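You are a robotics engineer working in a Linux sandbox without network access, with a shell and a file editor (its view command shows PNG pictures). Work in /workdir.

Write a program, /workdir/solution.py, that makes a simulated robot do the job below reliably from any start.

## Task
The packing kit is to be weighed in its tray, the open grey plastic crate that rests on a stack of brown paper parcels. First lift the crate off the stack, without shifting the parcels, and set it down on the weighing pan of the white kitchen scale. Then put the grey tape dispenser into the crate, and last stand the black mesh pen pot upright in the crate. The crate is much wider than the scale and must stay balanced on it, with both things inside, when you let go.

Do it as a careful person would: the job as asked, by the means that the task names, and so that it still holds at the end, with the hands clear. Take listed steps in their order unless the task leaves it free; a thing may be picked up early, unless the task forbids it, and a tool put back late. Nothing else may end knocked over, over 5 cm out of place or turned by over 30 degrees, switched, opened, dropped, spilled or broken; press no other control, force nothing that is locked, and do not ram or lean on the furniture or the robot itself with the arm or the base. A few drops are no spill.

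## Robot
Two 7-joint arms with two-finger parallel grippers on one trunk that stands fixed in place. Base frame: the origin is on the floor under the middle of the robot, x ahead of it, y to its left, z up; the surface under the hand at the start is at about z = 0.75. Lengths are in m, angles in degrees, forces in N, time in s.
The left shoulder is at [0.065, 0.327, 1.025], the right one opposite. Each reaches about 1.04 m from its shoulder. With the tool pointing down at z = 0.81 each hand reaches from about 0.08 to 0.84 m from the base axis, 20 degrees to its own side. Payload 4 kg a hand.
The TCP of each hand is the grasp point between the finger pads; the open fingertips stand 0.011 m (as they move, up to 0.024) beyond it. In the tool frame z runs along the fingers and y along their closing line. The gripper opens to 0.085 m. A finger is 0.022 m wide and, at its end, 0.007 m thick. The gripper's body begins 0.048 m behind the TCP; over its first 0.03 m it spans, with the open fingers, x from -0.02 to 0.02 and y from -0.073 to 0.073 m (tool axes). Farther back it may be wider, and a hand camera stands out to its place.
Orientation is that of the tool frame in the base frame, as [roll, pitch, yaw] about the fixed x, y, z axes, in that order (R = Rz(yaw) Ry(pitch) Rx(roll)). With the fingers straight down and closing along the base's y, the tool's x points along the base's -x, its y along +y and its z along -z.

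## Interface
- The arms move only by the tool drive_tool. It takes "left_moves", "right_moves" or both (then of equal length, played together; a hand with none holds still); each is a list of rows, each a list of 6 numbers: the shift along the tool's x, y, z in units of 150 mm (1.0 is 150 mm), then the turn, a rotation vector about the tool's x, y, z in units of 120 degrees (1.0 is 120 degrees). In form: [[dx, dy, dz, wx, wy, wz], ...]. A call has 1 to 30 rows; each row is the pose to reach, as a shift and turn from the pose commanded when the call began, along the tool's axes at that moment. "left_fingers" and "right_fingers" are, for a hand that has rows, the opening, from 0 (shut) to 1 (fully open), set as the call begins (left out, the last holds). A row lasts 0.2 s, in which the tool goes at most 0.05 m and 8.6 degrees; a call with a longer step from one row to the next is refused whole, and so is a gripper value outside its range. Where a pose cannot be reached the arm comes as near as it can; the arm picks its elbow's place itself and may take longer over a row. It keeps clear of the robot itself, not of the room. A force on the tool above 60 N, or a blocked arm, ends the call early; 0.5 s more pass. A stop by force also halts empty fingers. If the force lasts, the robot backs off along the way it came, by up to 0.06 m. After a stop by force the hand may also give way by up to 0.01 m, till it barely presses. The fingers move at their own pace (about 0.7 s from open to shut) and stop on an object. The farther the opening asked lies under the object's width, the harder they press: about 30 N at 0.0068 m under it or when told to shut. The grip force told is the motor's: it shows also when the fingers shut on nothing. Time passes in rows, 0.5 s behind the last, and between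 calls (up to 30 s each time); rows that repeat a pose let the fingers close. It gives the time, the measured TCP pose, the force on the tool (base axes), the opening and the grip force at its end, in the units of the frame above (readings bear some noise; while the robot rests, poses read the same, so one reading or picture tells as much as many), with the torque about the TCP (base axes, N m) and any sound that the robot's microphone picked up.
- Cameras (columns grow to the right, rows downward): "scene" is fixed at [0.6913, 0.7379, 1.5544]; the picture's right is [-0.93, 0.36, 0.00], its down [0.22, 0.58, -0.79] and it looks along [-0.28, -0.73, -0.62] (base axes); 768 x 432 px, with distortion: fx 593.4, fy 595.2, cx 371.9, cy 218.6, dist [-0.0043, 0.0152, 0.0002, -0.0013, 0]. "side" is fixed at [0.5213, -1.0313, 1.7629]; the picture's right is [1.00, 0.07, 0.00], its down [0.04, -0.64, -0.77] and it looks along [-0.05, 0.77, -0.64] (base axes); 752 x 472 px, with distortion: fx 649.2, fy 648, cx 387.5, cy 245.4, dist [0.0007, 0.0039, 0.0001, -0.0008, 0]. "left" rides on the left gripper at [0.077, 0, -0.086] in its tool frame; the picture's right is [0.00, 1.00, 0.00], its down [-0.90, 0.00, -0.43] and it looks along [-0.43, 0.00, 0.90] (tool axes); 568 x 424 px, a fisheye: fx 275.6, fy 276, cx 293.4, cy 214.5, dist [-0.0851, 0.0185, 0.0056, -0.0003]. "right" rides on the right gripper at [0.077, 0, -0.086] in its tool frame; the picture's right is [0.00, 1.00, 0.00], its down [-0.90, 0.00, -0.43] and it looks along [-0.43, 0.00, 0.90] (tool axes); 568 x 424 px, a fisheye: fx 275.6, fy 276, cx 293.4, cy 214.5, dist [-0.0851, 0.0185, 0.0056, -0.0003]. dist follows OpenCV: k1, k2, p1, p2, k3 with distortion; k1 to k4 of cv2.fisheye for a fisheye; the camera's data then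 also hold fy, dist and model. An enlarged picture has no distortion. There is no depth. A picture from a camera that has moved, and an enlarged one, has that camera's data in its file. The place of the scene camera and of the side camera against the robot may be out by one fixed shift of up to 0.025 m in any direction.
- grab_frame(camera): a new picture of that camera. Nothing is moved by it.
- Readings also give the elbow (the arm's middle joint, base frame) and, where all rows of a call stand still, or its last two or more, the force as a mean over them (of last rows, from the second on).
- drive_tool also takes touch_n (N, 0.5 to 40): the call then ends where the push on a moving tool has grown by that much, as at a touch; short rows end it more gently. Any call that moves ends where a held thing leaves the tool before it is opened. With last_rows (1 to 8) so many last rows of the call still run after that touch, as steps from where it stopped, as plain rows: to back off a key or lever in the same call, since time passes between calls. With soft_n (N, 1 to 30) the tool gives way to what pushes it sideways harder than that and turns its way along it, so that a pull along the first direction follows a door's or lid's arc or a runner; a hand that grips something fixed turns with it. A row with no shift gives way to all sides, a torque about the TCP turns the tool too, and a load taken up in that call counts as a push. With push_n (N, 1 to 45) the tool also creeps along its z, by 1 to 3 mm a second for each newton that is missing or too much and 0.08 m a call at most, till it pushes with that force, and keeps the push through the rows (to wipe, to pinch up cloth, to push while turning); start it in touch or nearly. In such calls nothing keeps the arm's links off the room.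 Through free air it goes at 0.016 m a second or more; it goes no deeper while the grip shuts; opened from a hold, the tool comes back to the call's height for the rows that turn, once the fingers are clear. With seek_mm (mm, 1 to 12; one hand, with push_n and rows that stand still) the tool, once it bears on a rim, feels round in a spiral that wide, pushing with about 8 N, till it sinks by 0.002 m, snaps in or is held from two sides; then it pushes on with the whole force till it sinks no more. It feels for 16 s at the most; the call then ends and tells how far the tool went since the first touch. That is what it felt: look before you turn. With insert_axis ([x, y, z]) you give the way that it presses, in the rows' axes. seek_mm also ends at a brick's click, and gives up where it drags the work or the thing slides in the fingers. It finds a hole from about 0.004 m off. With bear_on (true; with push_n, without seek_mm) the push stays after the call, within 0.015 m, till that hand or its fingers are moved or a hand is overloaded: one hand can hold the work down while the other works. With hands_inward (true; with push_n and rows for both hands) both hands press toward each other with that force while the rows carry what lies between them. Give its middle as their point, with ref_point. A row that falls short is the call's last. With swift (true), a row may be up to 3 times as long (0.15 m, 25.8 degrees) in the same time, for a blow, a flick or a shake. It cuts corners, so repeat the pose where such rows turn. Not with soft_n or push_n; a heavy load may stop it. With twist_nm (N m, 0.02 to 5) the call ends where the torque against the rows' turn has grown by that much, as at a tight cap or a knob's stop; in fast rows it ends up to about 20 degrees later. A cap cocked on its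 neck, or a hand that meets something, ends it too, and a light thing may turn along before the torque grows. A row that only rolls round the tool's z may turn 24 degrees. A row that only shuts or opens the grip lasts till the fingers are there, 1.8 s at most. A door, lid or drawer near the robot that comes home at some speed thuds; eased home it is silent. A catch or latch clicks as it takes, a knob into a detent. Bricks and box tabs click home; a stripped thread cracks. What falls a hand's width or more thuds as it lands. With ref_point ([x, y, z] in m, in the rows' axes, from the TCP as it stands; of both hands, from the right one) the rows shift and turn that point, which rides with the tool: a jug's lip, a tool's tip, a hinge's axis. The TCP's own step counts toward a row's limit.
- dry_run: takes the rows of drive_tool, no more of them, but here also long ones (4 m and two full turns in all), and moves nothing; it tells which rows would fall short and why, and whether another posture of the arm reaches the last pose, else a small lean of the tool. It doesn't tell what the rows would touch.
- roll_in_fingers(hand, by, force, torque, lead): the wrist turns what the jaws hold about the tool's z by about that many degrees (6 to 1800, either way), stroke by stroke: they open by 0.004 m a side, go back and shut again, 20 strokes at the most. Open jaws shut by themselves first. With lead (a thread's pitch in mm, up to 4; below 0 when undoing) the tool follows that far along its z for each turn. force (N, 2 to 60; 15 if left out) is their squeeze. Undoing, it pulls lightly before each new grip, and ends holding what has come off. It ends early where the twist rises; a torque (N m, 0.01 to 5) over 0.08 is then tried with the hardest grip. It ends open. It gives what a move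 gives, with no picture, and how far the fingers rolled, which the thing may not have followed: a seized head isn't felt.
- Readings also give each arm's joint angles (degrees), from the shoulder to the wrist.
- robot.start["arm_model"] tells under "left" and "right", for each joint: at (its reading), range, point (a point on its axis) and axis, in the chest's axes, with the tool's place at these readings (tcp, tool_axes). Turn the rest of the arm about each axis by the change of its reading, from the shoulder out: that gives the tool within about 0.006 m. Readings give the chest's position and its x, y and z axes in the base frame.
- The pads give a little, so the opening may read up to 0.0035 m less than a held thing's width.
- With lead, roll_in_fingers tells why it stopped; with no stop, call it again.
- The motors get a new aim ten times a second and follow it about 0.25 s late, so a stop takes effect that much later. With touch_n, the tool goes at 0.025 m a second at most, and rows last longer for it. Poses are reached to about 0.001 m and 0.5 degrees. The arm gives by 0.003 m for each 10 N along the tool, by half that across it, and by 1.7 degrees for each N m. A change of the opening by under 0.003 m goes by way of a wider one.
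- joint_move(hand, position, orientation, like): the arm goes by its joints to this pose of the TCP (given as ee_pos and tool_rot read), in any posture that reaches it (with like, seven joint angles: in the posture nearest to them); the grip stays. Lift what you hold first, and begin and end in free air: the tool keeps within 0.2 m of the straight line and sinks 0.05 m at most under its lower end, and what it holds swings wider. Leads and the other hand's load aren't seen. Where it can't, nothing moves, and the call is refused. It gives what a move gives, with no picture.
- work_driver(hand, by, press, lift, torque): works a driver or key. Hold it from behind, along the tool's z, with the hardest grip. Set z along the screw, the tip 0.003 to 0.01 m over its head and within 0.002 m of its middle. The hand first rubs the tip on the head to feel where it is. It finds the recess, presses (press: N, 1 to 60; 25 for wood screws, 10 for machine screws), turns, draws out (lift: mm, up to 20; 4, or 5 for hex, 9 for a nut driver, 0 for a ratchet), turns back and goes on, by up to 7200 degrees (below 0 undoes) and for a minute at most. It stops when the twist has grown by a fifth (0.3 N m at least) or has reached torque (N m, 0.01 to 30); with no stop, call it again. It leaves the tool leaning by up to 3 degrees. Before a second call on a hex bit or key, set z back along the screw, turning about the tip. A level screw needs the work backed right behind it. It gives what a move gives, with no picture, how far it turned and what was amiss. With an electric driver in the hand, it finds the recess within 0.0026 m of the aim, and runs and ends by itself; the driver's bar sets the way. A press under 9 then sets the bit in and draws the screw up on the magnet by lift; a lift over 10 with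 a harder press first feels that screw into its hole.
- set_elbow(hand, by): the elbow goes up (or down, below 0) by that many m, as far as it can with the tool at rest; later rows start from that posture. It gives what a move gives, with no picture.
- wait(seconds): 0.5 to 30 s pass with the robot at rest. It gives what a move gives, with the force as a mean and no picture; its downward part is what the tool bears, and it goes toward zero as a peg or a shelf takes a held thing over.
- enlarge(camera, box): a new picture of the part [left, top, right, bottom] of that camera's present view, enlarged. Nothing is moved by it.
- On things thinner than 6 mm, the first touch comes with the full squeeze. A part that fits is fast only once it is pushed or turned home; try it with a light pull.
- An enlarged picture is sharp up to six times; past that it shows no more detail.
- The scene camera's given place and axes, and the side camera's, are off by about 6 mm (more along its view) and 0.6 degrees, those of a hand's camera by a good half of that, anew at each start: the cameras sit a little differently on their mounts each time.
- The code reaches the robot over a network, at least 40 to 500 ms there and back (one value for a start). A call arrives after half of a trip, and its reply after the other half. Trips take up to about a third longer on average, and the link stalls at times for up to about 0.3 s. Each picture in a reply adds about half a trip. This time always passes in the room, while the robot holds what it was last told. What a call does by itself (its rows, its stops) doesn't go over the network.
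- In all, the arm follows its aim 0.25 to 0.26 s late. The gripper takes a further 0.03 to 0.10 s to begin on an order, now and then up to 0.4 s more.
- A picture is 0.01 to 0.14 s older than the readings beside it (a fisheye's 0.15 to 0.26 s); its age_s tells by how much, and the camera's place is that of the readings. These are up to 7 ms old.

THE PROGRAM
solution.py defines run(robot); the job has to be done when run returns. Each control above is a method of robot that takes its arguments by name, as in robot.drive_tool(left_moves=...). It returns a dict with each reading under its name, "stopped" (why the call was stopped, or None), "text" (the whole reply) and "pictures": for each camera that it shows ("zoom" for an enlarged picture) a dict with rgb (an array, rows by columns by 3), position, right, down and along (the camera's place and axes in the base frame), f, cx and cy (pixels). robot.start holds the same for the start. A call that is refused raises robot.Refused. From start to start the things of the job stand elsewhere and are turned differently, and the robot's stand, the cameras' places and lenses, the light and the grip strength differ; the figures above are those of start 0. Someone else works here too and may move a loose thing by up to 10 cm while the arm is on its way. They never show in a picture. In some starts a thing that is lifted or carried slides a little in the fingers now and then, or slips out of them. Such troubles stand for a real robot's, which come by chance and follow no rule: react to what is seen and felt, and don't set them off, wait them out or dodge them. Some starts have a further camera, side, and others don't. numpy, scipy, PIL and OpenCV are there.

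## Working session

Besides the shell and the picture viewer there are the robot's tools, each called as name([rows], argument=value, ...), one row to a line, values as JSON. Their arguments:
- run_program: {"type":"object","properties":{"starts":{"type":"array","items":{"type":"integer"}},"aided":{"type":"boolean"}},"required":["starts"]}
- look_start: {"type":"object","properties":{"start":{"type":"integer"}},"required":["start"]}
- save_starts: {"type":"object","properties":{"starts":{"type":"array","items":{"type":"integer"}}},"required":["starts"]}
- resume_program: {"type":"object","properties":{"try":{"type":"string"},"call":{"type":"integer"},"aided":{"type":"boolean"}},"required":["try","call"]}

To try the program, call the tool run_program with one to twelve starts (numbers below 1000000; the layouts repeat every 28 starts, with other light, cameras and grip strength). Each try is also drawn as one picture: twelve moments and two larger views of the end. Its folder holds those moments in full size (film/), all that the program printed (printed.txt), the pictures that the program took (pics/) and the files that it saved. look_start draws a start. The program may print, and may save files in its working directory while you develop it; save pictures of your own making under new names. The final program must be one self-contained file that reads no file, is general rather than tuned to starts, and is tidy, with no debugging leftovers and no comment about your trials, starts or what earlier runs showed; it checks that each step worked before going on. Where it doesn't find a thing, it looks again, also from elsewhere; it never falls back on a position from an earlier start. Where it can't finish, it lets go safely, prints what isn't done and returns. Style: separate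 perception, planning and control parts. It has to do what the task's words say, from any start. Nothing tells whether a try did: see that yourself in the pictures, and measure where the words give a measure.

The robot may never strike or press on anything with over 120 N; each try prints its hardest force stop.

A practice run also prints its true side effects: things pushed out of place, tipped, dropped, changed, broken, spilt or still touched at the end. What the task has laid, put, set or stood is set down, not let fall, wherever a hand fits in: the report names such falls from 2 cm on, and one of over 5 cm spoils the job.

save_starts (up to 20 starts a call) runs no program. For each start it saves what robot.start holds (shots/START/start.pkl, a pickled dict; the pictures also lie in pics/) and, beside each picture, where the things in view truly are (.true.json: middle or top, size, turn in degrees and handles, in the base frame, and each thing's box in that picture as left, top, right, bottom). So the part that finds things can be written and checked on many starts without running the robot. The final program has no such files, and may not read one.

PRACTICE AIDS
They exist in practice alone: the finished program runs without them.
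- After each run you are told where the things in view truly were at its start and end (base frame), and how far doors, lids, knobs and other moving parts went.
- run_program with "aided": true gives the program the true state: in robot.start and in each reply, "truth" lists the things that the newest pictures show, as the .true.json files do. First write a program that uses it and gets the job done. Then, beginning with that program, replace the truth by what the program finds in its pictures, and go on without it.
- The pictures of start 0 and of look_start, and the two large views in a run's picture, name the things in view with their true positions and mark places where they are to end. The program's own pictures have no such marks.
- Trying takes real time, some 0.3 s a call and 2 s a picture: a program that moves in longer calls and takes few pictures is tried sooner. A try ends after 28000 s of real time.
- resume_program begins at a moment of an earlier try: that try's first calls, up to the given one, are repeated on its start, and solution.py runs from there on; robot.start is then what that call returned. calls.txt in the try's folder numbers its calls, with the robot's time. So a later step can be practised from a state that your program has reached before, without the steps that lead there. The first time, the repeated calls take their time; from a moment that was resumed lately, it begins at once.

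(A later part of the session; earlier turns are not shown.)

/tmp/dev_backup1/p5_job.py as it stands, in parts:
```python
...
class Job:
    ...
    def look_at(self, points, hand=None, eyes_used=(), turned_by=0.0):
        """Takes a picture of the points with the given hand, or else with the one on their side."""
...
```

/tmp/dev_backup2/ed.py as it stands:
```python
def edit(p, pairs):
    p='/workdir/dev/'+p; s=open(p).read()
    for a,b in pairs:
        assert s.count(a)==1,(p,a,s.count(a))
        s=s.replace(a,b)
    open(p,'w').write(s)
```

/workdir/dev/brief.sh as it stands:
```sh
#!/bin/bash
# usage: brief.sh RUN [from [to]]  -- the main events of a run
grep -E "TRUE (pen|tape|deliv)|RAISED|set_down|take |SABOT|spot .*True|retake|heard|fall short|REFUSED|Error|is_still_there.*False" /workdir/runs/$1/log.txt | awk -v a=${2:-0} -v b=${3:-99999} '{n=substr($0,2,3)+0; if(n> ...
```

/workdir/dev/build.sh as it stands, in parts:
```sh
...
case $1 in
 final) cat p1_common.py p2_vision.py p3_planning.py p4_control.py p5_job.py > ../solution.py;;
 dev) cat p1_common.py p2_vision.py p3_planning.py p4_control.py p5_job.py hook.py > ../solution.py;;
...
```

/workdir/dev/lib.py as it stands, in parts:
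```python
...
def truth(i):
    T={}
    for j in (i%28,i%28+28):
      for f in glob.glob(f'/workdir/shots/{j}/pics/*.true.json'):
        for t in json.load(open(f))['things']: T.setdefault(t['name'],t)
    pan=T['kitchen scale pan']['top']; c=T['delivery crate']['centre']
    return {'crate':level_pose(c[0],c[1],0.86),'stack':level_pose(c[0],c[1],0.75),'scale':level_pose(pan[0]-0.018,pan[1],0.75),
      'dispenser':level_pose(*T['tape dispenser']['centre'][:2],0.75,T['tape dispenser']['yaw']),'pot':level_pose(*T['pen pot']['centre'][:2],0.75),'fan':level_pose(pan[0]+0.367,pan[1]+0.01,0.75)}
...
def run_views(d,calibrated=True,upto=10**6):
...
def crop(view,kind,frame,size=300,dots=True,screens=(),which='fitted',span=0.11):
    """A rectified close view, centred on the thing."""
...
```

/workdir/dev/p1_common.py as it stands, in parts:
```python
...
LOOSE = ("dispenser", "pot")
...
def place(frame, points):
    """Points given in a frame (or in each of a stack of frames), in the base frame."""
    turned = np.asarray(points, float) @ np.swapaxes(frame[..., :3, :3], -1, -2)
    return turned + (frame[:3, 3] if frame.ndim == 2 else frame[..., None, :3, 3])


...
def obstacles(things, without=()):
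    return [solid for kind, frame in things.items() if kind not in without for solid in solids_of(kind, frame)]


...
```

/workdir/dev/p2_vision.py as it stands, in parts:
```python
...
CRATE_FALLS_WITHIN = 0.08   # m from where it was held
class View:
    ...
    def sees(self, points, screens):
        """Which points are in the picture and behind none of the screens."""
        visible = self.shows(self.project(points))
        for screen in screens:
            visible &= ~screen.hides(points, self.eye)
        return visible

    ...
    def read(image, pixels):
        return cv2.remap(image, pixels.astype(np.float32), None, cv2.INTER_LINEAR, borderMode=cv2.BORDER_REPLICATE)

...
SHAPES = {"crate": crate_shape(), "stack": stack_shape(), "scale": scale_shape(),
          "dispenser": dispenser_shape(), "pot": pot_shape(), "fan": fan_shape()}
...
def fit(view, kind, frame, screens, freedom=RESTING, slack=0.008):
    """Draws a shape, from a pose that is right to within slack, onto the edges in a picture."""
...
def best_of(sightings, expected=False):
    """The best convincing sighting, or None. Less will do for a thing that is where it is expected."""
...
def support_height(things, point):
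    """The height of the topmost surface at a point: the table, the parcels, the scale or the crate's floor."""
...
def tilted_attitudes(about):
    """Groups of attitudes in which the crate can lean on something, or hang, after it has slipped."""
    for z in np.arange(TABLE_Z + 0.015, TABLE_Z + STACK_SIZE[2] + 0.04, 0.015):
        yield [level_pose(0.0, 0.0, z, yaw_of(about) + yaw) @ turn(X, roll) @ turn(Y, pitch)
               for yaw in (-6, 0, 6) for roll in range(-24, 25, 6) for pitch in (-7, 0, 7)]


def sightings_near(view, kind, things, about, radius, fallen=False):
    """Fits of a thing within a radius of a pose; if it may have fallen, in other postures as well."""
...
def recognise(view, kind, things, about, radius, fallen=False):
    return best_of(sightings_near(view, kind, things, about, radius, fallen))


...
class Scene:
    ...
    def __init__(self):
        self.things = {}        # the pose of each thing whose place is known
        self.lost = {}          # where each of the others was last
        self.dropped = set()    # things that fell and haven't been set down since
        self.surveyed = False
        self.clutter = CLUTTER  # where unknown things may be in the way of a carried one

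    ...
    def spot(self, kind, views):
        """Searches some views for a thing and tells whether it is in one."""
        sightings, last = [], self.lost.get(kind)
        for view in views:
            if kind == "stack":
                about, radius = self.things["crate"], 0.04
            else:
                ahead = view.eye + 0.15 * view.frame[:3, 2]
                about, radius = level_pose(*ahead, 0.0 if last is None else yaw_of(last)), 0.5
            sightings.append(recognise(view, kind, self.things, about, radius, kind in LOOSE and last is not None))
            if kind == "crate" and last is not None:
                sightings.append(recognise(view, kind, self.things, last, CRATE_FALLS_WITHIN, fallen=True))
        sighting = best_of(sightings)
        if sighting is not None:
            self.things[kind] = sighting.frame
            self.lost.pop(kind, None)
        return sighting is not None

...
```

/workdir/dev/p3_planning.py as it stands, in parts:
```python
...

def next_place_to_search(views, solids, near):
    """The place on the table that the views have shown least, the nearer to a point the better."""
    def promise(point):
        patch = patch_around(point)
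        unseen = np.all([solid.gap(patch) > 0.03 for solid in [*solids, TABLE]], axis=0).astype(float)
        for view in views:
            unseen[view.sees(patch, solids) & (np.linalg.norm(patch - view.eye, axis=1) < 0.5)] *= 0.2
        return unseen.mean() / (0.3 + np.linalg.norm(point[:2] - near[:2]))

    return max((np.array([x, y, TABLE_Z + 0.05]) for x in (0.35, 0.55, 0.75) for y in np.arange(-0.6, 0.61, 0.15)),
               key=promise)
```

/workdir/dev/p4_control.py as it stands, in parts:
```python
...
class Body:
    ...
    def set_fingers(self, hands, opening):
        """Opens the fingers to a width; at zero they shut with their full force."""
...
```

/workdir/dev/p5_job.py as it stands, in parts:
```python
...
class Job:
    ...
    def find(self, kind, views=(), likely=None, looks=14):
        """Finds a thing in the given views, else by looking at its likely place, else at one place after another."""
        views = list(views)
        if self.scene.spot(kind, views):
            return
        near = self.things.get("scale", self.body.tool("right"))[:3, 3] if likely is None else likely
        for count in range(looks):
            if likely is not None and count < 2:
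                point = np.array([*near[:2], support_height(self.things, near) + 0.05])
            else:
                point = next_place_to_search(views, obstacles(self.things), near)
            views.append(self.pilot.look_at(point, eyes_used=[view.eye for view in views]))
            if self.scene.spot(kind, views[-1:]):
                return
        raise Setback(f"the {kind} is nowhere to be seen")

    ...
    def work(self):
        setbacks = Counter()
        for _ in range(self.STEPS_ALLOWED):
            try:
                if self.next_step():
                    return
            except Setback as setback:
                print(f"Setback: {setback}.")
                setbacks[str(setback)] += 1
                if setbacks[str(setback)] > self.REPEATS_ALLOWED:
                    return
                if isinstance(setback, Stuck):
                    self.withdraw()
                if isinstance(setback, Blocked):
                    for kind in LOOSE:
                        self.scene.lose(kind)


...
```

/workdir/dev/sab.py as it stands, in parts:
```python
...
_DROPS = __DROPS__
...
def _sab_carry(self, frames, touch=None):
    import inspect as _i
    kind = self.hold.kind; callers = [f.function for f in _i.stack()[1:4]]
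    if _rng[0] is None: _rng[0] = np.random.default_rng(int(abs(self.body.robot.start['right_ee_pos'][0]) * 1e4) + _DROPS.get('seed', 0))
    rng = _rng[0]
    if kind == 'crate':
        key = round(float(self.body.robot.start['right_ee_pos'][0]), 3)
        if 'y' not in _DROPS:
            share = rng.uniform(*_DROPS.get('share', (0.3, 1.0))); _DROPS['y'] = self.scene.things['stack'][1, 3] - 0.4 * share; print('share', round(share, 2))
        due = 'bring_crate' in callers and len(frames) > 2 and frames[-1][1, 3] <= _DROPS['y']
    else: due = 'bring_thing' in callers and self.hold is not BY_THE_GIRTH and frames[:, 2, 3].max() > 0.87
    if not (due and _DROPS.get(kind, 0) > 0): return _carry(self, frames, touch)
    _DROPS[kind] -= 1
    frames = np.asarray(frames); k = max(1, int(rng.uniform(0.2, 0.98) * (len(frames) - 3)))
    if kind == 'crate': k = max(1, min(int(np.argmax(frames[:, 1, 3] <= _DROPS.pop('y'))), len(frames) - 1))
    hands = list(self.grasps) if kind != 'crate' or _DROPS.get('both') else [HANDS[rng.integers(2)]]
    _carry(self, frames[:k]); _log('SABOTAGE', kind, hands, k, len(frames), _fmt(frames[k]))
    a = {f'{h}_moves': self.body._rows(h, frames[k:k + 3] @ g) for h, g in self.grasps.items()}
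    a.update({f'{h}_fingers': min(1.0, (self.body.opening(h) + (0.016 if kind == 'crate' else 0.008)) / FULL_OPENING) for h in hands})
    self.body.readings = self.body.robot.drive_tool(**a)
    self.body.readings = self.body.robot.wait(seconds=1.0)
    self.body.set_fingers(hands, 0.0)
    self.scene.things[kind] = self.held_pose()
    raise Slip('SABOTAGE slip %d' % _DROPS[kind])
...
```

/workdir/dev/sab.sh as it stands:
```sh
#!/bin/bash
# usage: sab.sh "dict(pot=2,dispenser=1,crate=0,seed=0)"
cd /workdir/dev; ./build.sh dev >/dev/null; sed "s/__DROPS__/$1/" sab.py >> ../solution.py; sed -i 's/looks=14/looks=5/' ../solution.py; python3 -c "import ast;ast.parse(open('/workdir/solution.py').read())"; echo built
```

run_program(starts=[3,11,20,24], aided=true)

```text
start 3: the program ran to its end; ended at 319 s after 99 calls; force stops 0; side effects: none; picture: runs/017_start3/film.png
truly, at the start (base frame, m): delivery crate middle [0.46, 0.35, 0.92], turned -90.0 degrees; kitchen scale pan top [0.508, -0.05, 0.768], turned -90.0 degrees; tape dispenser middle [0.504, -0.406, 0.786], turned 90.0 degrees; crate top [0.46, 0.35, 0.872], turned -90.0 degrees; pen pot middle [0.9, 0.179, 0.799], turned -75.0 degrees; wrapped pack of box blanks middle [0.46, 0.35, 0.832], turned -90.0 degrees; kitchen scale tare button middle [0.404, -0.105, 0.769], slid to -0.0 (shut 0.0, open 0.002); kitchen scale middle [0.49, -0.05, 0.759], turned -90.0 degrees; wrapped pack of box blanks middle [0.46, 0.35, 0.777], turned -90.0 degrees; desk fan vanes middle [0.843, -0.04, 1.015], turned to -0.0 degrees (shut 0.0, open 180.0); top green box blank tuck flap middle [0.648, 0.413, 0.758], turned to -0.1 degrees (shut 90.0, open 0.0); green box blank tuck flap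 middle [0.645, 0.419, 0.754], turned to 0.0 degrees (shut 90.0, open 0.0); order card middle [0.6, -0.3, 0.75], turned -88.0 degrees; top green box blank left dust flap middle [0.72, 0.325, 0.758], turned to 0.0 degrees (shut 90.0, open 0.0); top green box blank lid middle [0.718, 0.414, 0.758], turned to 0.0 degrees (shut 90.0, open 0.0)
truly, at the end (base frame, m): delivery crate middle [0.558, -0.05, 0.828], turned -81.0 degrees; kitchen scale pan top [0.508, -0.05, 0.768], turned -90.0 degrees; tape dispenser middle [0.518, -0.087, 0.816], turned 90.0 degrees; crate top [0.558, -0.05, 0.78], turned -81.0 degrees; pen pot middle [0.524, 0.052, 0.829], turned -107.0 degrees; wrapped pack of box blanks middle [0.46, 0.351, 0.832], turned -90.0 degrees; wrapped pack of box blanks middle [0.46, 0.35, 0.777], turned -90.0 degrees
truly, parts that move: kitchen scale tare button slides from 0 (shut) to 2 (open) mm: -0 at the start, -0 to -0 on the way, -0 at the end; desk fan vanes turns from 0 (shut) to 180 (open) degrees: -0 at the start, -0 to -0 on the way, -0 at the end; top green box blank tuck flap turns from 90 (shut) to 0 (open) degrees: -0.1 at the start, -0.1 to -0.1 on the way, -0.1 at the end; green box blank tuck flap turns from 90 (shut) to 0 (open) degrees: 0 at the start, 0 to 0 on the way, 0 at the end; top green box blank left dust flap turns from 90 (shut) to 0 (open) degrees: 0 at the start, 0 to 0 on the way, 0 at the end; top green box blank lid turns from 90 (shut) to 0 (open) degrees: 0 at the start, 0 to 0 on the way, 0 at the end; green box blank right dust flap turns from 90 (shut) to 0 (open) degrees: -0 at the start, -0 to -0 on the way, -0 at the end; top green box blank right dust flap turns from 90 (shut) to 0 (open) degrees: -0 at the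 start, -0 to -0 on the way, -0 at the end
share 0.73
The crate has slipped from the right hand, which takes hold again.
share 0.68
Done: the kit stands in its crate on the scale.

start 11: the program ran to its end; ended at 383 s after 121 calls; force stops 0; side effects: none; picture: runs/017_start11/film.png
truly, at the start (base frame, m): delivery crate middle [0.46, 0.25, 0.92], turned -90.0 degrees; kitchen scale pan top [0.508, -0.15, 0.768], turned -90.0 degrees; tape dispenser middle [0.383, -0.604, 0.786], turned 62.0 degrees; crate top [0.46, 0.25, 0.872], turned -90.0 degrees; pen pot middle [0.669, 0.034, 0.799], turned -171.0 degrees; wrapped pack of box blanks middle [0.46, 0.25, 0.832], turned -90.0 degrees; wrapped pack of box blanks middle [0.46, 0.25, 0.777], turned -90.0 degrees; kitchen scale tare button middle [0.404, -0.205, 0.769], slid to -0.0 (shut 0.0, open 0.002); kitchen scale middle [0.49, -0.15, 0.759], turned -90.0 degrees
truly, at the end (base frame, m): delivery crate middle [0.56, -0.148, 0.828], turned -81.0 degrees; kitchen scale pan top [0.507, -0.151, 0.768], turned -89.0 degrees; tape dispenser middle [0.52, -0.186, 0.816], turned 76.0 degrees; crate top [0.56, -0.148, 0.78], turned -81.0 degrees; pen pot middle [0.54, -0.045, 0.829], turned -110.0 degrees; ink pad middle [0.599, -0.555, 0.757], turned -90.0 degrees
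truly, parts that move: kitchen scale tare button slides from 0 (shut) to 2 (open) mm: -0 at the start, -0 to 0.5 on the way, -0 at the end; desk fan vanes turns from 0 (shut) to 180 (open) degrees: -0 at the start, -0 to -0 on the way, -0 at the end; desk fan speed dial turns from 0 (shut) to 120 (open) degrees: 0 at the start, 0 to 0 on the way, 0 at the end; top green box blank tuck flap turns from 90 (shut) to 0 (open) degrees: -0.1 at the start, -0.1 to -0.1 on the way, -0.1 at the end; green box blank tuck flap turns from 90 (shut) to 0 (open) degrees: 0 at the start, 0 to 0 on the way, 0 at the end; top green box blank left dust flap turns from 90 (shut) to 0 (open) degrees: 0 at the start, 0 to 0 on the way, 0 at the end; top green box blank left back hook flap turns from 90 (shut) to 0 (open) degrees: -0 at the start, -0 to -0 on the way, -0 at the end; green box blank left back hook flap turns from 90 (shut) to 0 (open) degrees: -0 at the start, -0 to -0 on the way, -0 at the end
The pot is set aside first.
share 0.68
The crate has slipped from the right hand, which takes hold again.
share 0.96
Done: the kit stands in its crate on the scale.

start 20: the program ran to its end; ended at 426 s after 161 calls; force stops 0; side effects: none; picture: runs/017_start20/film.png
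truly, at the start (base frame, m): delivery crate middle [0.41, 0.3, 0.92], turned -90.0 degrees; kitchen scale pan top [0.458, -0.1, 0.768], turned -90.0 degrees; tape dispenser middle [0.342, -0.379, 0.786], turned -175.0 degrees; crate top [0.41, 0.3, 0.872], turned -90.0 degrees; pen pot middle [0.654, -0.107, 0.799], turned -150.0 degrees; wrapped pack of box blanks middle [0.41, 0.3, 0.832], turned -90.0 degrees; kitchen scale tare button middle [0.354, -0.155, 0.769], slid to -0.0 (shut 0.0, open 0.002); kitchen scale middle [0.44, -0.1, 0.759], turned -90.0 degrees; wrapped pack of box blanks middle [0.41, 0.3, 0.777], turned -90.0 degrees; desk fan vanes middle [0.793, -0.09, 1.015], turned to -0.0 degrees (shut 0.0, open 180.0); order card middle [0.55, -0.35, 0.75], turned -88.0 degrees; rubber stamp middle [0.7, -0.32, 0.789], turned -90.0 degrees; top green box blank tuck flap middle [0.598, 0.363, 0.758], turned to -0.1 degrees (shut 90.0, open 0.0); green box blank tuck flap middle [0.595, 0.369, 0.754], turned to 0.0 degrees (shut 90.0, open 0.0)
truly, at the end (base frame, m): delivery crate middle [0.51, -0.098, 0.828], turned -80.0 degrees; kitchen scale pan top [0.458, -0.1, 0.768], turned -90.0 degrees; tape dispenser middle [0.486, -0.135, 0.816], turned -165.0 degrees; crate top [0.51, -0.098, 0.78], turned -80.0 degrees; pen pot middle [0.46, -0.036, 0.829], turned 165.0 degrees; wrapped pack of box blanks middle [0.41, 0.3, 0.832], turned -90.0 degrees; ink pad middle [0.549, -0.505, 0.757], turned -90.0 degrees; marker pen middle [0.58, -0.62, 0.759], turned -2.0 degrees; sponge middle [0.58, -0.72, 0.766]
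truly, parts that move: kitchen scale tare button slides from 0 (shut) to 2 (open) mm: -0 at the start, -0 to -0 on the way, -0 at the end; desk fan vanes turns from 0 (shut) to 180 (open) degrees: -0 at the start, -0 to -0 on the way, -0 at the end; top green box blank tuck flap turns from 90 (shut) to 0 (open) degrees: -0.1 at the start, -0.1 to -0.1 on the way, -0.1 at the end; green box blank tuck flap turns from 90 (shut) to 0 (open) degrees: 0 at the start, 0 to 0 on the way, 0 at the end; desk fan speed dial turns from 0 (shut) to 120 (open) degrees: 0 at the start, 0 to 0 on the way, 0 at the end; green box blank tuck flap turns from 90 (shut) to 0 (open) degrees: 0 at the start, 0 to 0 on the way, 0 at the end; green box blank tuck flap turns from 90 (shut) to 0 (open) degrees: -0 at the start, -0 to -0 on the way, -0 at the end; top green box blank left dust flap turns from 90 (shut) to 0 (open) degrees: 0 at the start, 0 to 0 on the way, 0 at the end
The pot is set aside first.
share 0.66
The crate has slipped from the right hand, which takes hold again.
share 0.74
Setback: the held thing slipped out of the fingers.
Setback: the held thing slipped out of the fingers.
Done: the kit stands in its crate on the scale.

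start 24: the program ran to its end; ended at 509 s after 183 calls; force stops 0; side effects: none; picture: runs/017_start24/film.png
truly, at the start (base frame, m): delivery crate middle [0.41, 0.3, 0.92], turned -90.0 degrees; kitchen scale pan top [0.458, -0.1, 0.768], turned -90.0 degrees; tape dispenser middle [0.343, -0.343, 0.786], turned 16.0 degrees; crate top [0.41, 0.3, 0.872], turned -90.0 degrees; pen pot middle [0.613, 0.153, 0.799], turned -1.0 degrees; wrapped pack of box blanks middle [0.41, 0.3, 0.832], turned -90.0 degrees; kitchen scale middle [0.44, -0.1, 0.759], turned -90.0 degrees; kitchen scale tare button middle [0.354, -0.155, 0.769], slid to -0.0 (shut 0.0, open 0.002); desk fan vanes middle [0.793, -0.09, 1.015], turned to -0.0 degrees (shut 0.0, open 180.0); wrapped pack of box blanks middle [0.41, 0.3, 0.777], turned -90.0 degrees; desk fan speed dial middle [0.765, -0.09, 0.797], turned to 0.0 degrees (shut 0.0, open 120.0); order card middle [0.55, -0.35, 0.75], turned -88.0 degrees; top green box blank tuck flap middle [0.598, 0.363, 0.758], turned to -0.1 degrees (shut 90.0, open 0.0)
truly, at the end (base frame, m): delivery crate middle [0.512, -0.099, 0.828], turned -80.0 degrees; kitchen scale pan top [0.458, -0.1, 0.768], turned -90.0 degrees; tape dispenser middle [0.473, -0.144, 0.816], turned 75.0 degrees; crate top [0.512, -0.099, 0.78], turned -80.0 degrees; pen pot middle [0.479, -0.002, 0.829], turned 88.0 degrees; wrapped pack of box blanks middle [0.41, 0.3, 0.832], turned -90.0 degrees; ink pad middle [0.549, -0.505, 0.757], turned -90.0 degrees; marker pen middle [0.58, -0.62, 0.759], turned -2.0 degrees; sponge middle [0.58, -0.72, 0.766]
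truly, parts that move: kitchen scale tare button slides from 0 (shut) to 2 (open) mm: -0 at the start, -0 to 1.5 on the way, -0 at the end; desk fan vanes turns from 0 (shut) to 180 (open) degrees: -0 at the start, -0 to -0 on the way, -0 at the end; desk fan speed dial turns from 0 (shut) to 120 (open) degrees: 0 at the start, 0 to 0 on the way, 0 at the end; top green box blank tuck flap turns from 90 (shut) to 0 (open) degrees: -0.1 at the start, -0.1 to -0.1 on the way, -0.1 at the end; green box blank tuck flap turns from 90 (shut) to 0 (open) degrees: 0 at the start, 0 to 0 on the way, 0 at the end; green box blank tuck flap turns from 90 (shut) to 0 (open) degrees: -0 at the start, -0 to -0 on the way, -0 at the end; ink pad lid turns from 0 (shut) to 180 (open) degrees: 180 at the start, 180 to 180 on the way, 180 at the end; top green box blank left dust flap turns from 90 (shut) to 0 (open) degrees: 0 at the start, 0 to 0 on the way, 0 at the end
Setback: the pot is nowhere to be seen.
The dispenser is set aside first.
The pot is set aside first.
share 0.82
Setback: SABOTAGE slip 0.
share 0.58
Done: the kit stands in its crate on the scale.
```

```bash
cd /workdir/dev; for s in 3 11 20 24; do echo == $s; ./brief.sh 017_start$s | grep -v "tape\|pen pot" | grep -A7 "SABOTAGE crate" | cut -c1-130 ; done; grep -E "pot" ../runs/017_start24/log.txt | head -22 | cut -c1-170
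```

```text
== 3
[ 21 86.2] SABOTAGE crate ['left', 'right'] 4 9 (0.538,0.041,0.890 y6.9 t0.3)
[ 24 92.2] bring_crate RAISED Slip('SABOTAGE slip 0')
[ 24 92.2] retake_crate right
[ 27 96.5] TRUE delivery crate [0.535, 0.016, 0.88] -86.0 18
[ 28 96.5] TRUE delivery crate [0.536, 0.017, 0.88] -85.0 18
[ 32 153.8] TRUE delivery crate [0.538, 0.023, 0.881] -85.0 18
[ 33 156.4] set_down (0.560,-0.047,0.768 y9.0 t0.0)
[ 35 163.0] TRUE delivery crate [0.537, 0.044, 0.947] -85.0 1
== 11
[ 41 132.1] SABOTAGE crate ['left', 'right'] 3 9 (0.531,-0.039,0.888 y6.3 t0.0)
[ 42 133.7] ! ['heard: click']
[ 44 137.9] bring_crate RAISED Slip('SABOTAGE slip 0')
[ 44 137.9] retake_crate right
[ 47 142.7] TRUE delivery crate [0.538, -0.055, 0.887] -82.0 20
[ 52 200.7] TRUE delivery crate [0.539, -0.051, 0.887] -83.0 20
[ 53 203.8] set_down (0.560,-0.150,0.768 y9.0 t0.0)
[ 55 210.6] TRUE delivery crate [0.538, -0.034, 0.955] -84.0 1
== 20
[ 44 118.6] SABOTAGE crate ['left', 'right'] 2 9 (0.477,0.029,0.882 y7.3 t1.9)
[ 47 123.3] bring_crate RAISED Slip('SABOTAGE slip 0')
[ 47 123.3] retake_crate right
[ 50 127.2] TRUE delivery crate [0.473, 0.015, 0.893] -86.0 20
[ 51 127.2] TRUE delivery crate [0.474, 0.016, 0.894] -86.0 20
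[ 55 186.4] TRUE delivery crate [0.475, 0.02, 0.894] -85.0 21
[ 56 188.6] set_down (0.512,-0.100,0.768 y10.0 t0.0)
[ 58 195.0] TRUE delivery crate [0.473, 0.042, 0.956] -86.0 2
== 24
[ 92 284.3] SABOTAGE crate ['left', 'right'] 5 9 (0.496,-0.033,0.890 y8.4 t0.1)
[ 94 287.2] ! ['heard: click']
[ 95 289.0] bring_crate RAISED Slip('SABOTAGE slip 0')
[103 303.9] TRUE delivery crate [0.499, -0.116, 0.828] -84.0 0
[103 303.9] spot crate -> True 47.1s
[104 303.9] take crate
[112 349.7] set_down (0.513,-0.100,0.768 y10.0 t0.0)
[114 355.8] TRUE delivery crate [0.498, -0.116, 0.95] -84.0 0
[  0    0.0]    TRUE pen pot [0.613, 0.153, 0.799] -1.0 0
[  0    0.0]   spot crate -> True 2.1s
[  0    0.0]   spot scale -> True 1.3s
[  6   13.2]   spot stack -> True 
[  6   13.2]   spot fan -> True 1.3s
[  6   13.2]   spot dispenser -> True 14.5s
[  6   13.2]  find pot
[  6   13.2]    recognise <view left > pot (0.3871,0.2268,1.0887 y0.0 t0.0) 0.5000 False -> None 2.2s
[  6   13.2]    recognise <view right > pot (0.4359,-0.1025,1.0573 y0.0 t0.0) 0.5000 False -> None 1.9s
[  6   13.2]    recognise <view right 3> pot (0.4469,-0.0764,1.0553 y0.0 t0.0) 0.5000 False -> None 1.7s
[  6   13.2]    recognise <view left 6> pot (0.4088,0.2882,1.1068 y0.0 t0.0) 0.5000 False -> None 1.9s
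[  6   13.2]   spot pot -> False 7.7s
[ 11   49.3]    recognise <view right 11> pot (0.7036,-0.2909,1.0104 y0.0 t0.0) 0.5000 False -> None 1.4s
[ 11   49.3]   spot pot -> False 1.4s
[ 16   60.6]    recognise <view left 16> pot (0.6670,0.2782,1.0626 y0.0 t0.0) 0.5000 False -> None 1.6s
[ 16   60.6]   spot pot -> False 1.6s
[ 21   70.0]    recognise <view right 21> pot (0.3400,-0.5762,1.0740 y0.0 t0.0) 0.5000 False -> None 1.0s
[ 21   70.0]   spot pot -> False 1.0s
[ 26   79.8]    recognise <view left 26> pot (0.7106,0.5871,0.9551 y0.0 t0.0) 0.5000 False -> None 1.1s
[ 26   79.8]   spot pot -> False 1.1s
[ 31   92.8]    recognise <view right 31> pot (0.7160,-0.5852,0.9523 y0.0 t0.0) 0.5000 False -> None 
[ 31   92.8]   spot pot -> False 
```

View /workdir/runs/017_start24/film.png

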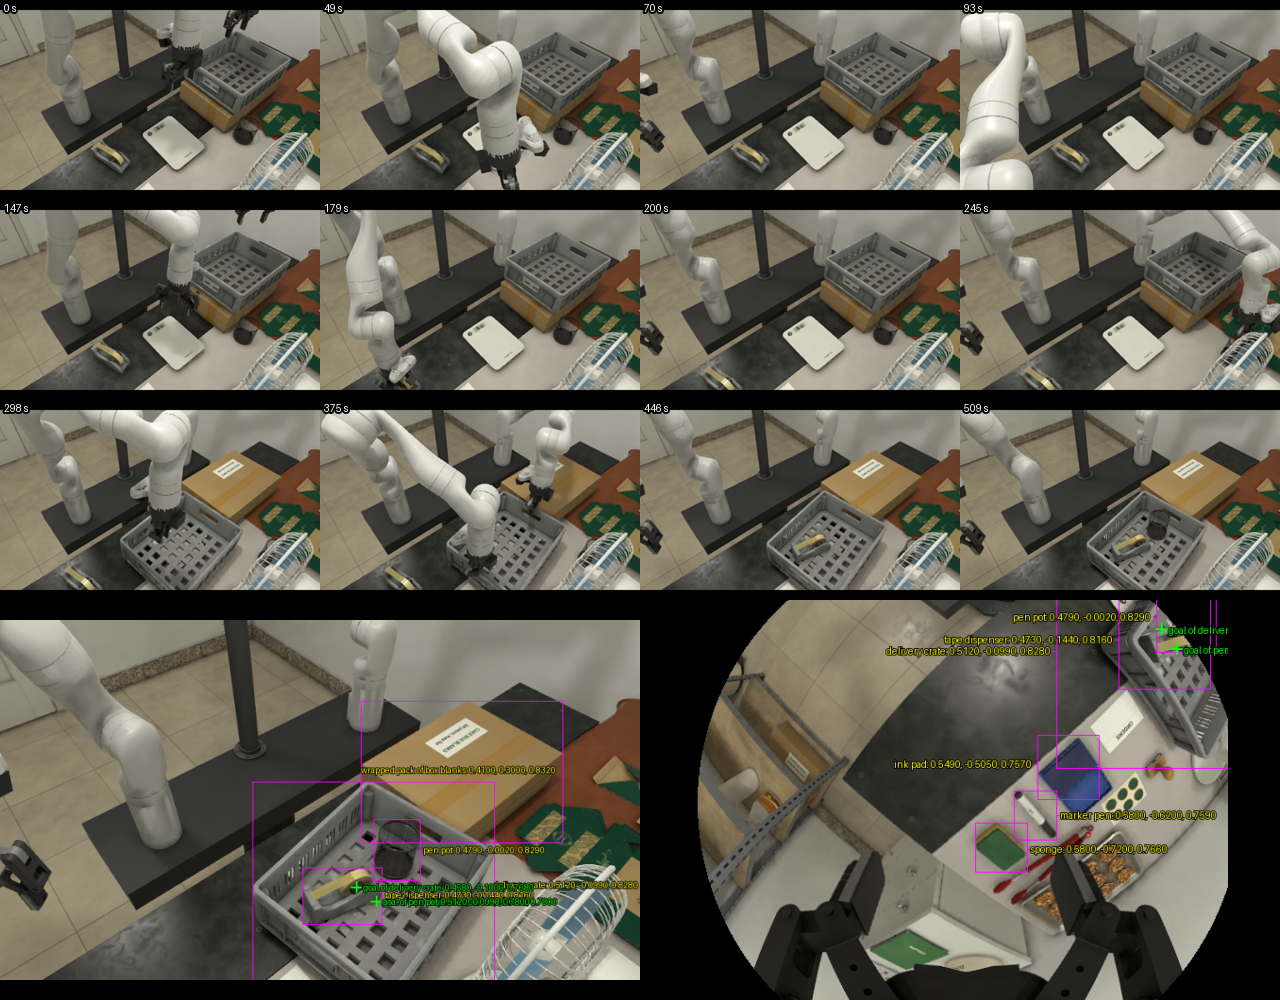

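```bash
cd /workdir/dev; cat lib.py; grep -E "recognise.* pot|look " ../runs/017_start24/log.txt | sed -n 14,32p | cut -c1-170
```

```text
import sys,pickle,json,glob,time
exec(''.join(open(f'/workdir/dev/{n}.py').read() for n in ('p1_common','p2_vision','p3_planning','p4_control','p5_job','rec')))
def truth(i):
    T={}
    for j in (i%28,i%28+28):
      for f in glob.glob(f'/workdir/shots/{j}/pics/*.true.json'):
        for t in json.load(open(f))['things']: T.setdefault(t['name'],t)
    pan=T['kitchen scale pan']['top']; c=T['delivery crate']['centre']
    return {'crate':level_pose(c[0],c[1],0.86),'stack':level_pose(c[0],c[1],0.75),'scale':level_pose(pan[0]-0.018,pan[1],0.75),
      'dispenser':level_pose(*T['tape dispenser']['centre'][:2],0.75,T['tape dispenser']['yaw']),'pot':level_pose(*T['pen pot']['centre'][:2],0.75),'fan':level_pose(pan[0]+0.367,pan[1]+0.01,0.75)}
def tool_of(s,h): return pose(s[h+'_ee_pos'],Rotation.from_euler('xyz',s[h+'_tool_rot'],degrees=True).as_matrix())
def start_view(s,c): return View(c,s['pictures'][c],tool_of(s,c),s[c+'_width'])
def draw(view,sights,k=1,mask=False):
    im=cv2.resize(view.picture['rgb'][...,::-1].copy(),None,fx=k,fy=k,interpolation=cv2.INTER_CUBIC)
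    if mask:
        m=cv2.resize(view.usable,None,fx=k,fy=k,interpolation=cv2.INTER_NEAREST); im[m==0,2]=np.minimum(255,im[m==0,2].astype(int)+70)
    for s in sights:
        m=s and s.matches
        if m is None or m.view is not view: continue
        e=m.errors(s.frame); px=view.project(place(s.frame,m.points)); tol=1.3*max(1,0.0008*276/distance(view.frame,s.frame))
        for p,w,er in zip(px,m.weights,e):
            cv2.circle(im,tuple(np.round((p+0.5)*k-0.5).astype(int)),1,(0,255,0) if w>0.5 and abs(er)<tol else (255,0,255),-1)
    return im
def views_of(d,upto=10**6):
    V=[]; last=None
    for n,(name,a,rep) in enumerate(records(d,upto)):
        if not isinstance(rep,dict): continue
        if 'left_ee_pos' in rep: last=rep
        if name in('start','grab_frame'):
            for h,p in rep['pictures'].items():
                v=View(h,p,tool_of(last,h),last[h+'_width']); v.call=n; v.truth={t['name']:t for t in rep.get('truth') or []}; V.append(v)
    return V
def tile(ims,cols):
    ims=list(ims)+[np.zeros_like(ims[0])]*(-len(ims)%cols)
    return np.vstack([np.hstack(ims[i:i+cols]) for i in range(0,len(ims),cols)])
def err(f,t): d=(f-t)[:3,3]*1000; return f"{d[0]:.0f},{d[1]:.0f},{wrap(yaw_of(f)-yaw_of(t)):.0f}"

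import re
def true_frames(t):
    out={}
    if 'delivery crate' in t: c=t['delivery crate']; out['crate']=level_pose(*c['centre'][:2],c['centre'][2]-0.06,c['yaw']+90)
    if 'kitchen scale pan' in t: p=t['kitchen scale pan']['top']; out['scale']=level_pose(p[0]-0.018,p[1],0.75)
    if 'tape dispenser' in t and not t['tape dispenser']['tilt']: c=t['tape dispenser']; out['dispenser']=level_pose(*c['centre'][:2],c['centre'][2]-0.036,c['yaw'])
    if 'pen pot' in t and not t['pen pot']['tilt']: c=t['pen pot']; out['pot']=level_pose(*c['centre'][:2],c['centre'][2]-0.049)
    return out
def run_views(d,calibrated=True,upto=10**6):
    d='/workdir/runs/'+d; V=views_of(d,upto)
    line=[l for l in open(d+'/log.txt') if 'MOUNTS' in l][0]; M=eval(line[line.index('{'):])
    known={}
    for v in V:
        t,r=M[v.hand]; v.mount=pose(np.array(t)/1000,Rotation.from_rotvec(r,degrees=True).as_matrix())
        if calibrated: v.frame=v.stated@v.mount; v.doubt=np.zeros(6)
        v.true=true_frames(v.truth); known.update(v.true); v.known=dict(known)
    return V
def overlay(view,kind,frame,k=2,screens=(),which='fitted'):
    im=cv2.resize(view.picture['rgb'][...,::-1].copy(),None,fx=k,fy=k,interpolation=cv2.INTER_CUBIC)
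    im=(255*(im/255.)**0.7).astype(np.uint8)
    sh=SHAPES[kind]; vis=sh.visible(view,frame,list(screens))&getattr(sh,which)
    for p in view.project(place(frame,sh.silhouette(local(frame,view.eye))[0][vis])): cv2.circle(im,tuple(np.round((p+0.5)*k-0.5).astype(int)),1,(0,0,255),-1)
    return im

def crop(view,kind,frame,size=300,dots=True,screens=(),which='fitted',span=0.11):
    """A rectified close view, centred on the thing."""
    mid=place(frame,[(0,0,0.04)])[0]; z=unit(mid-view.eye); x=unit(np.cross(view.frame[:3,1],z)); y=np.cross(z,x)
    t=np.linspace(-span,span,size); P=mid+t[None,:,None]*x+t[:,None,None]*y
    im=cv2.remap(view.picture['rgb'][...,::-1].copy(),view.project(P).astype(np.float32),None,cv2.INTER_CUBIC)
    im=(255*(im/255.)**0.7).astype(np.uint8)
    if dots:
        sh=shape_of(kind,frame); vis=sh.visible(view,frame,list(screens))&getattr(sh,which)
        pts=sh.silhouette(local(frame,view.eye))[0]
        d=place(frame,pts[vis])-view.eye; D=np.linalg.norm(mid-view.eye); uv=np.stack([d@x,d@y],1)/(d@z)[:,None]*D
        for p in (uv+span)/(2*span)*(size-1): cv2.circle(im,tuple(np.round(p).astype(int)),1,(0,0,255),-1)
    return im
RUNS=[p.split('/')[-2] for p in sorted(glob.glob('/workdir/runs/*/log.txt')) if 'TRUE' in open(p).read()]

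def samples(kind,far=0.5,runs=None,per=9):
    """(view, true pose, screens) with the thing well in view."""
    out=[]
    for d in runs or RUNS:
        seen=[]; n=0
        for v in run_views(d):
            f=v.true.get(kind)
            if f is None or distance(v.frame,f)>far: continue
            if kind=='crate' and (v.truth['delivery crate']['tilt'] or min(abs(f[2,3]-0.86),abs(f[2,3]-0.768))>0.002): continue
            scr=obstacles(v.known,without=(kind,))
            if v.sees(place(f,SHAPES[kind].points),scr).mean()<(0.35 if kind=='crate' else 0.6): continue
            rel=local(f,v.eye)
            if any(np.linalg.norm(rel-r)<0.03 and distance(f,g)<0.03 for r,g in seen): continue
            seen.append((rel,f)); v.run=d; del v.soft; out.append((v,f,scr)); n+=1
            if n>=per: break
    return out
def tune(kind,build,P,S,steps,rounds=3,pull=0.03,only=None):
    def value(P):
        SHAPES[kind]=build(P); tot=[]
        for v,f,scr in S:
            s=fit(v,kind,f,scr,slack=0.003); tot.append(s.score-pull*min(distance(s.frame,f)/0.001,5))
        return np.mean(tot)
    best=value(P); print('start',round(best,4))
    for step in steps:
        for k in only or P:
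            for sg in (1,-1):
                moved=False
                while True:
                    Q=dict(P); Q[k]+=sg*step; q=value(Q)
                    if q<=best+1e-4: break
                    P,best,moved=Q,q,True
                if moved: break
        print(step,round(best,4),{k:round(x,4) for k,x in P.items()},flush=True)
    value(P); return P
[ 26   79.8]    recognise <view left 26> pot (0.7106,0.5871,0.9551 y0.0 t0.0) 0.5000 False -> None 1.1s
[ 30   92.8]    look right
[ 31   92.8]    recognise <view right 31> pot (0.7160,-0.5852,0.9523 y0.0 t0.0) 0.5000 False -> None 
[ 33  111.7]   look right
[ 36  117.1]   look left
[ 37  117.1]    recognise <view left > pot (0.3873,0.2266,1.0887 y0.0 t0.0) 0.5000 False -> None 2.1s
[ 37  117.1]    recognise <view right > pot (0.4335,-0.1034,1.0571 y0.0 t0.0) 0.5000 False -> None 1.6s
[ 37  117.1]    recognise <view right 3> pot (0.4460,-0.0740,1.0552 y0.0 t0.0) 0.5000 False -> None 1.5s
[ 37  117.1]    recognise <view left 6> pot (0.4090,0.2884,1.1068 y0.0 t0.0) 0.5000 False -> None 1.6s
[ 37  117.1]    recognise <view right 11> pot (0.7041,-0.2885,1.0104 y0.0 t0.0) 0.5000 False -> None 1.3s
[ 37  117.1]    recognise <view left 16> pot (0.6672,0.2782,1.0627 y0.0 t0.0) 0.5000 False -> None 1.3s
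[ 37  117.1]    recognise <view right 21> pot (0.3381,-0.5746,1.0738 y0.0 t0.0) 0.5000 False -> None 
[ 37  117.1]    recognise <view left 26> pot (0.7105,0.5874,0.9552 y0.0 t0.0) 0.5000 False -> None 
[ 37  117.1]    recognise <view right 31> pot (0.7176,-0.5833,0.9523 y0.0 t0.0) 0.5000 False -> None 
[ 37  117.1]    recognise <view right 34> pot (0.4417,-0.0986,0.9343 y0.0 t0.0) 0.5000 False -> <pot (0.6140,0.1538,0.7500 y0.2 t0.0) 0.93/0.24> 1.6s
[ 37  117.1]    recognise <view left 37> pot (0.4202,0.2949,1.1092 y0.0 t0.0) 0.5000 False -> None 1.5s
[ 41  156.3]    look right
[ 44  164.2]     look right
[ 47  170.3]      look right
```

```bash
cd /workdir/dev; cat > /tmp/a.py <<'E'
exec(open('/workdir/dev/lib.py').read())
V=run_views('017_start24',upto=37); T=truth(24); f=T['pot']
ims=[]
for v in V:
    if v.call in (0,3,11,16,34):
        scr=obstacles(T,without=('pot',))
        s=fit(v,'pot',f,scr); print(v.call,v.hand,np.round(v.eye,2),round(s.score,2),round(s.seen,2),v.sees(place(f,SHAPES['pot'].points),scr).mean().round(2),v.sees(place(f,SHAPES['pot'].points),[]).mean().round(2))
        ims.append(crop(v,'pot',f,size=200,dots=False))
        if v.call==16: big=v.picture['rgb'][...,::-1]
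cv2.imwrite('/tmp/o.png',np.vstack([np.hstack(ims), np.pad(big,((0,0),(0,200*len(ims)-568),(0,0)))]))
E
python3 /tmp/a.py
```

```text
0 right [ 0.37 -0.1   1.19] 0.75 0.14 0.39 0.74
0 left [0.32 0.23 1.22] 0.0 0.0 0.0 1.0
3 right [ 0.45 -0.01  1.19] 0.76 0.19 0.5 0.56
11 right [ 0.7  -0.24  1.15] 0.0 0.0 0.0 0.0
16 left [0.6  0.22 1.19] 0.59 0.25 0.86 0.86
34 right [ 0.41 -0.04  1.07] 0.92 0.24 0.52 0.72
```

View /tmp/o.png

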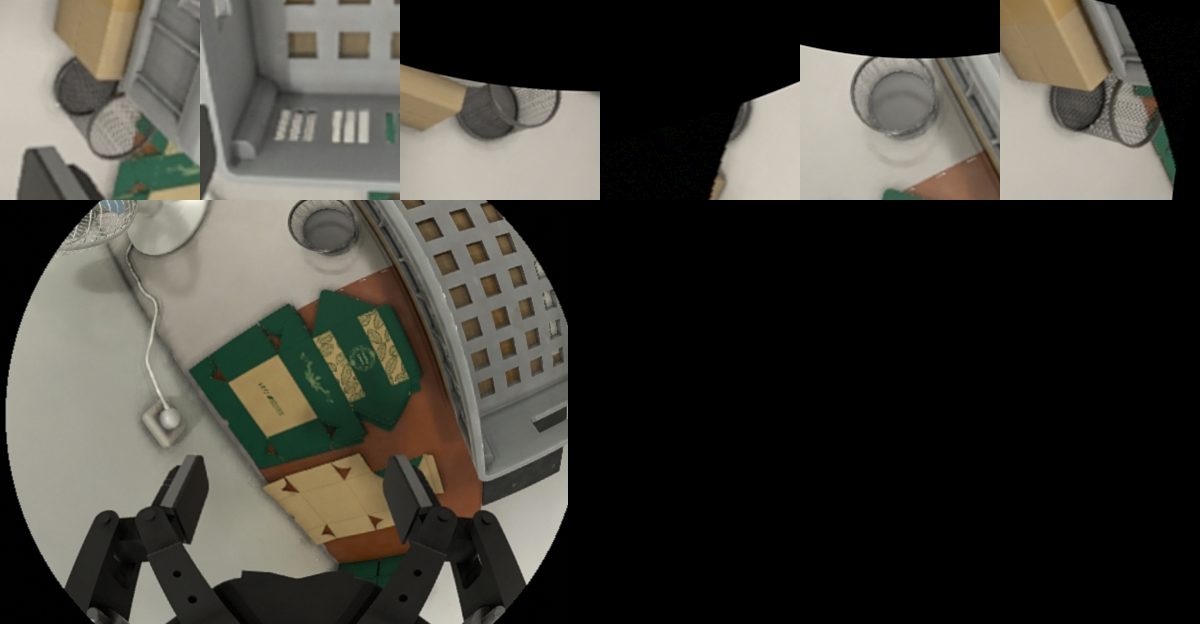

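```bash
cd /workdir/dev; python3 - <<'E'
from ed import edit
edit('p2_vision.py',[
("""        self.surveyed = False
""","""        self.hint = None        # a doubtful sighting from the latest search
        self.surveyed = False
"""),
("""            sightings.append(recognise(view, kind, self.things, about, radius, kind in LOOSE and last is not None))
            if kind == "crate" and last is not None:
                sightings.append(recognise(view, kind, self.things, last, CRATE_FALLS_WITHIN, fallen=True))
        sighting = best_of(sightings)
""","""            sightings += sightings_near(view, kind, self.things, about, radius, kind in LOOSE and last is not None)
            if kind == "crate" and last is not None:
                sightings += sightings_near(view, kind, self.things, last, CRATE_FALLS_WITHIN, fallen=True)
        sighting, self.hint = best_of(sightings), best_of(sightings, expected=True)
"""),
("for yaw in (-6, 0, 6) for roll in range(-24, 25, 6) for pitch in (-7, 0, 7)]","for yaw in (-6, 0, 6) for roll in range(-24, 31, 6) for pitch in (-7, 0, 7)]"),
])
edit('p3_planning.py',[
("""def next_place_to_search(views, solids, near):
    \"\"\"The place on the table that the views have shown least, the nearer to a point the better.\"\"\"
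""","""def times_visited(point, visited):
    return sum(np.linalg.norm(point[:2] - earlier[:2]) < 0.05 for earlier in visited)


def next_place_to_search(views, solids, near, visited=()):
    \"\"\"The place on the table that the views have shown least, the nearer to a point the better.\"\"\"
"""),
("        return unseen.mean() / (0.3 + np.linalg.norm(point[:2] - near[:2]))","        return unseen.mean() * 0.3 ** times_visited(point, visited) / (0.3 + np.linalg.norm(point[:2] - near[:2]))"),
])
edit('p5_job.py',[
("""        \"\"\"Finds a thing in the given views, else by looking at its likely place, else at one place after another.\"\"\"
        views = list(views)
""","""        \"\"\"Finds a thing in the given views; else looks at its likely place, then at hints and unseen places.\"\"\"
        views, visited = list(views), []
"""),
("""            if likely is not None and count < 2:
                point = np.array([*near[:2], support_height(self.things, near) + 0.05])
            else:
                point = next_place_to_search(views, obstacles(self.things), near)
            views.append(self.pilot.look_at(point, eyes_used=[view.eye for view in views]))
            if self.scene.spot(kind, views[-1:]):
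                return
""","""            hint = self.scene.hint
            if likely is not None and count < 2:
                point = near
            elif hint is not None and count % 2 == 0 and not times_visited(hint.frame[:3, 3], visited):
                point = hint.frame[:3, 3]
            else:
                point = next_place_to_search(views, obstacles(self.things), near, visited)
            visited.append(point)
            with suppress(Stuck):
                target = np.array([*point[:2], support_height(self.things, point) + 0.05])
                views.append(self.pilot.look_at(target, eyes_used=[view.eye for view in views]))
                if self.scene.spot(kind, views[-1:]):
                    return
"""),
("""                if isinstance(setback, Stuck):
""","""                if isinstance(setback, Stuck) or setbacks[str(setback)] > 2:
"""),
])
edit('sab.py',[("    self.body.set_fingers(hands, 0.0)\n","    if kind != 'crate' or not _DROPS.get('both'): self.body.set_fingers(hands, 0.0)\n")])
E
./sab.sh "dict(crate=1,both=1,share=(0.45,0.72),seed=0)"
```

```text
built
```

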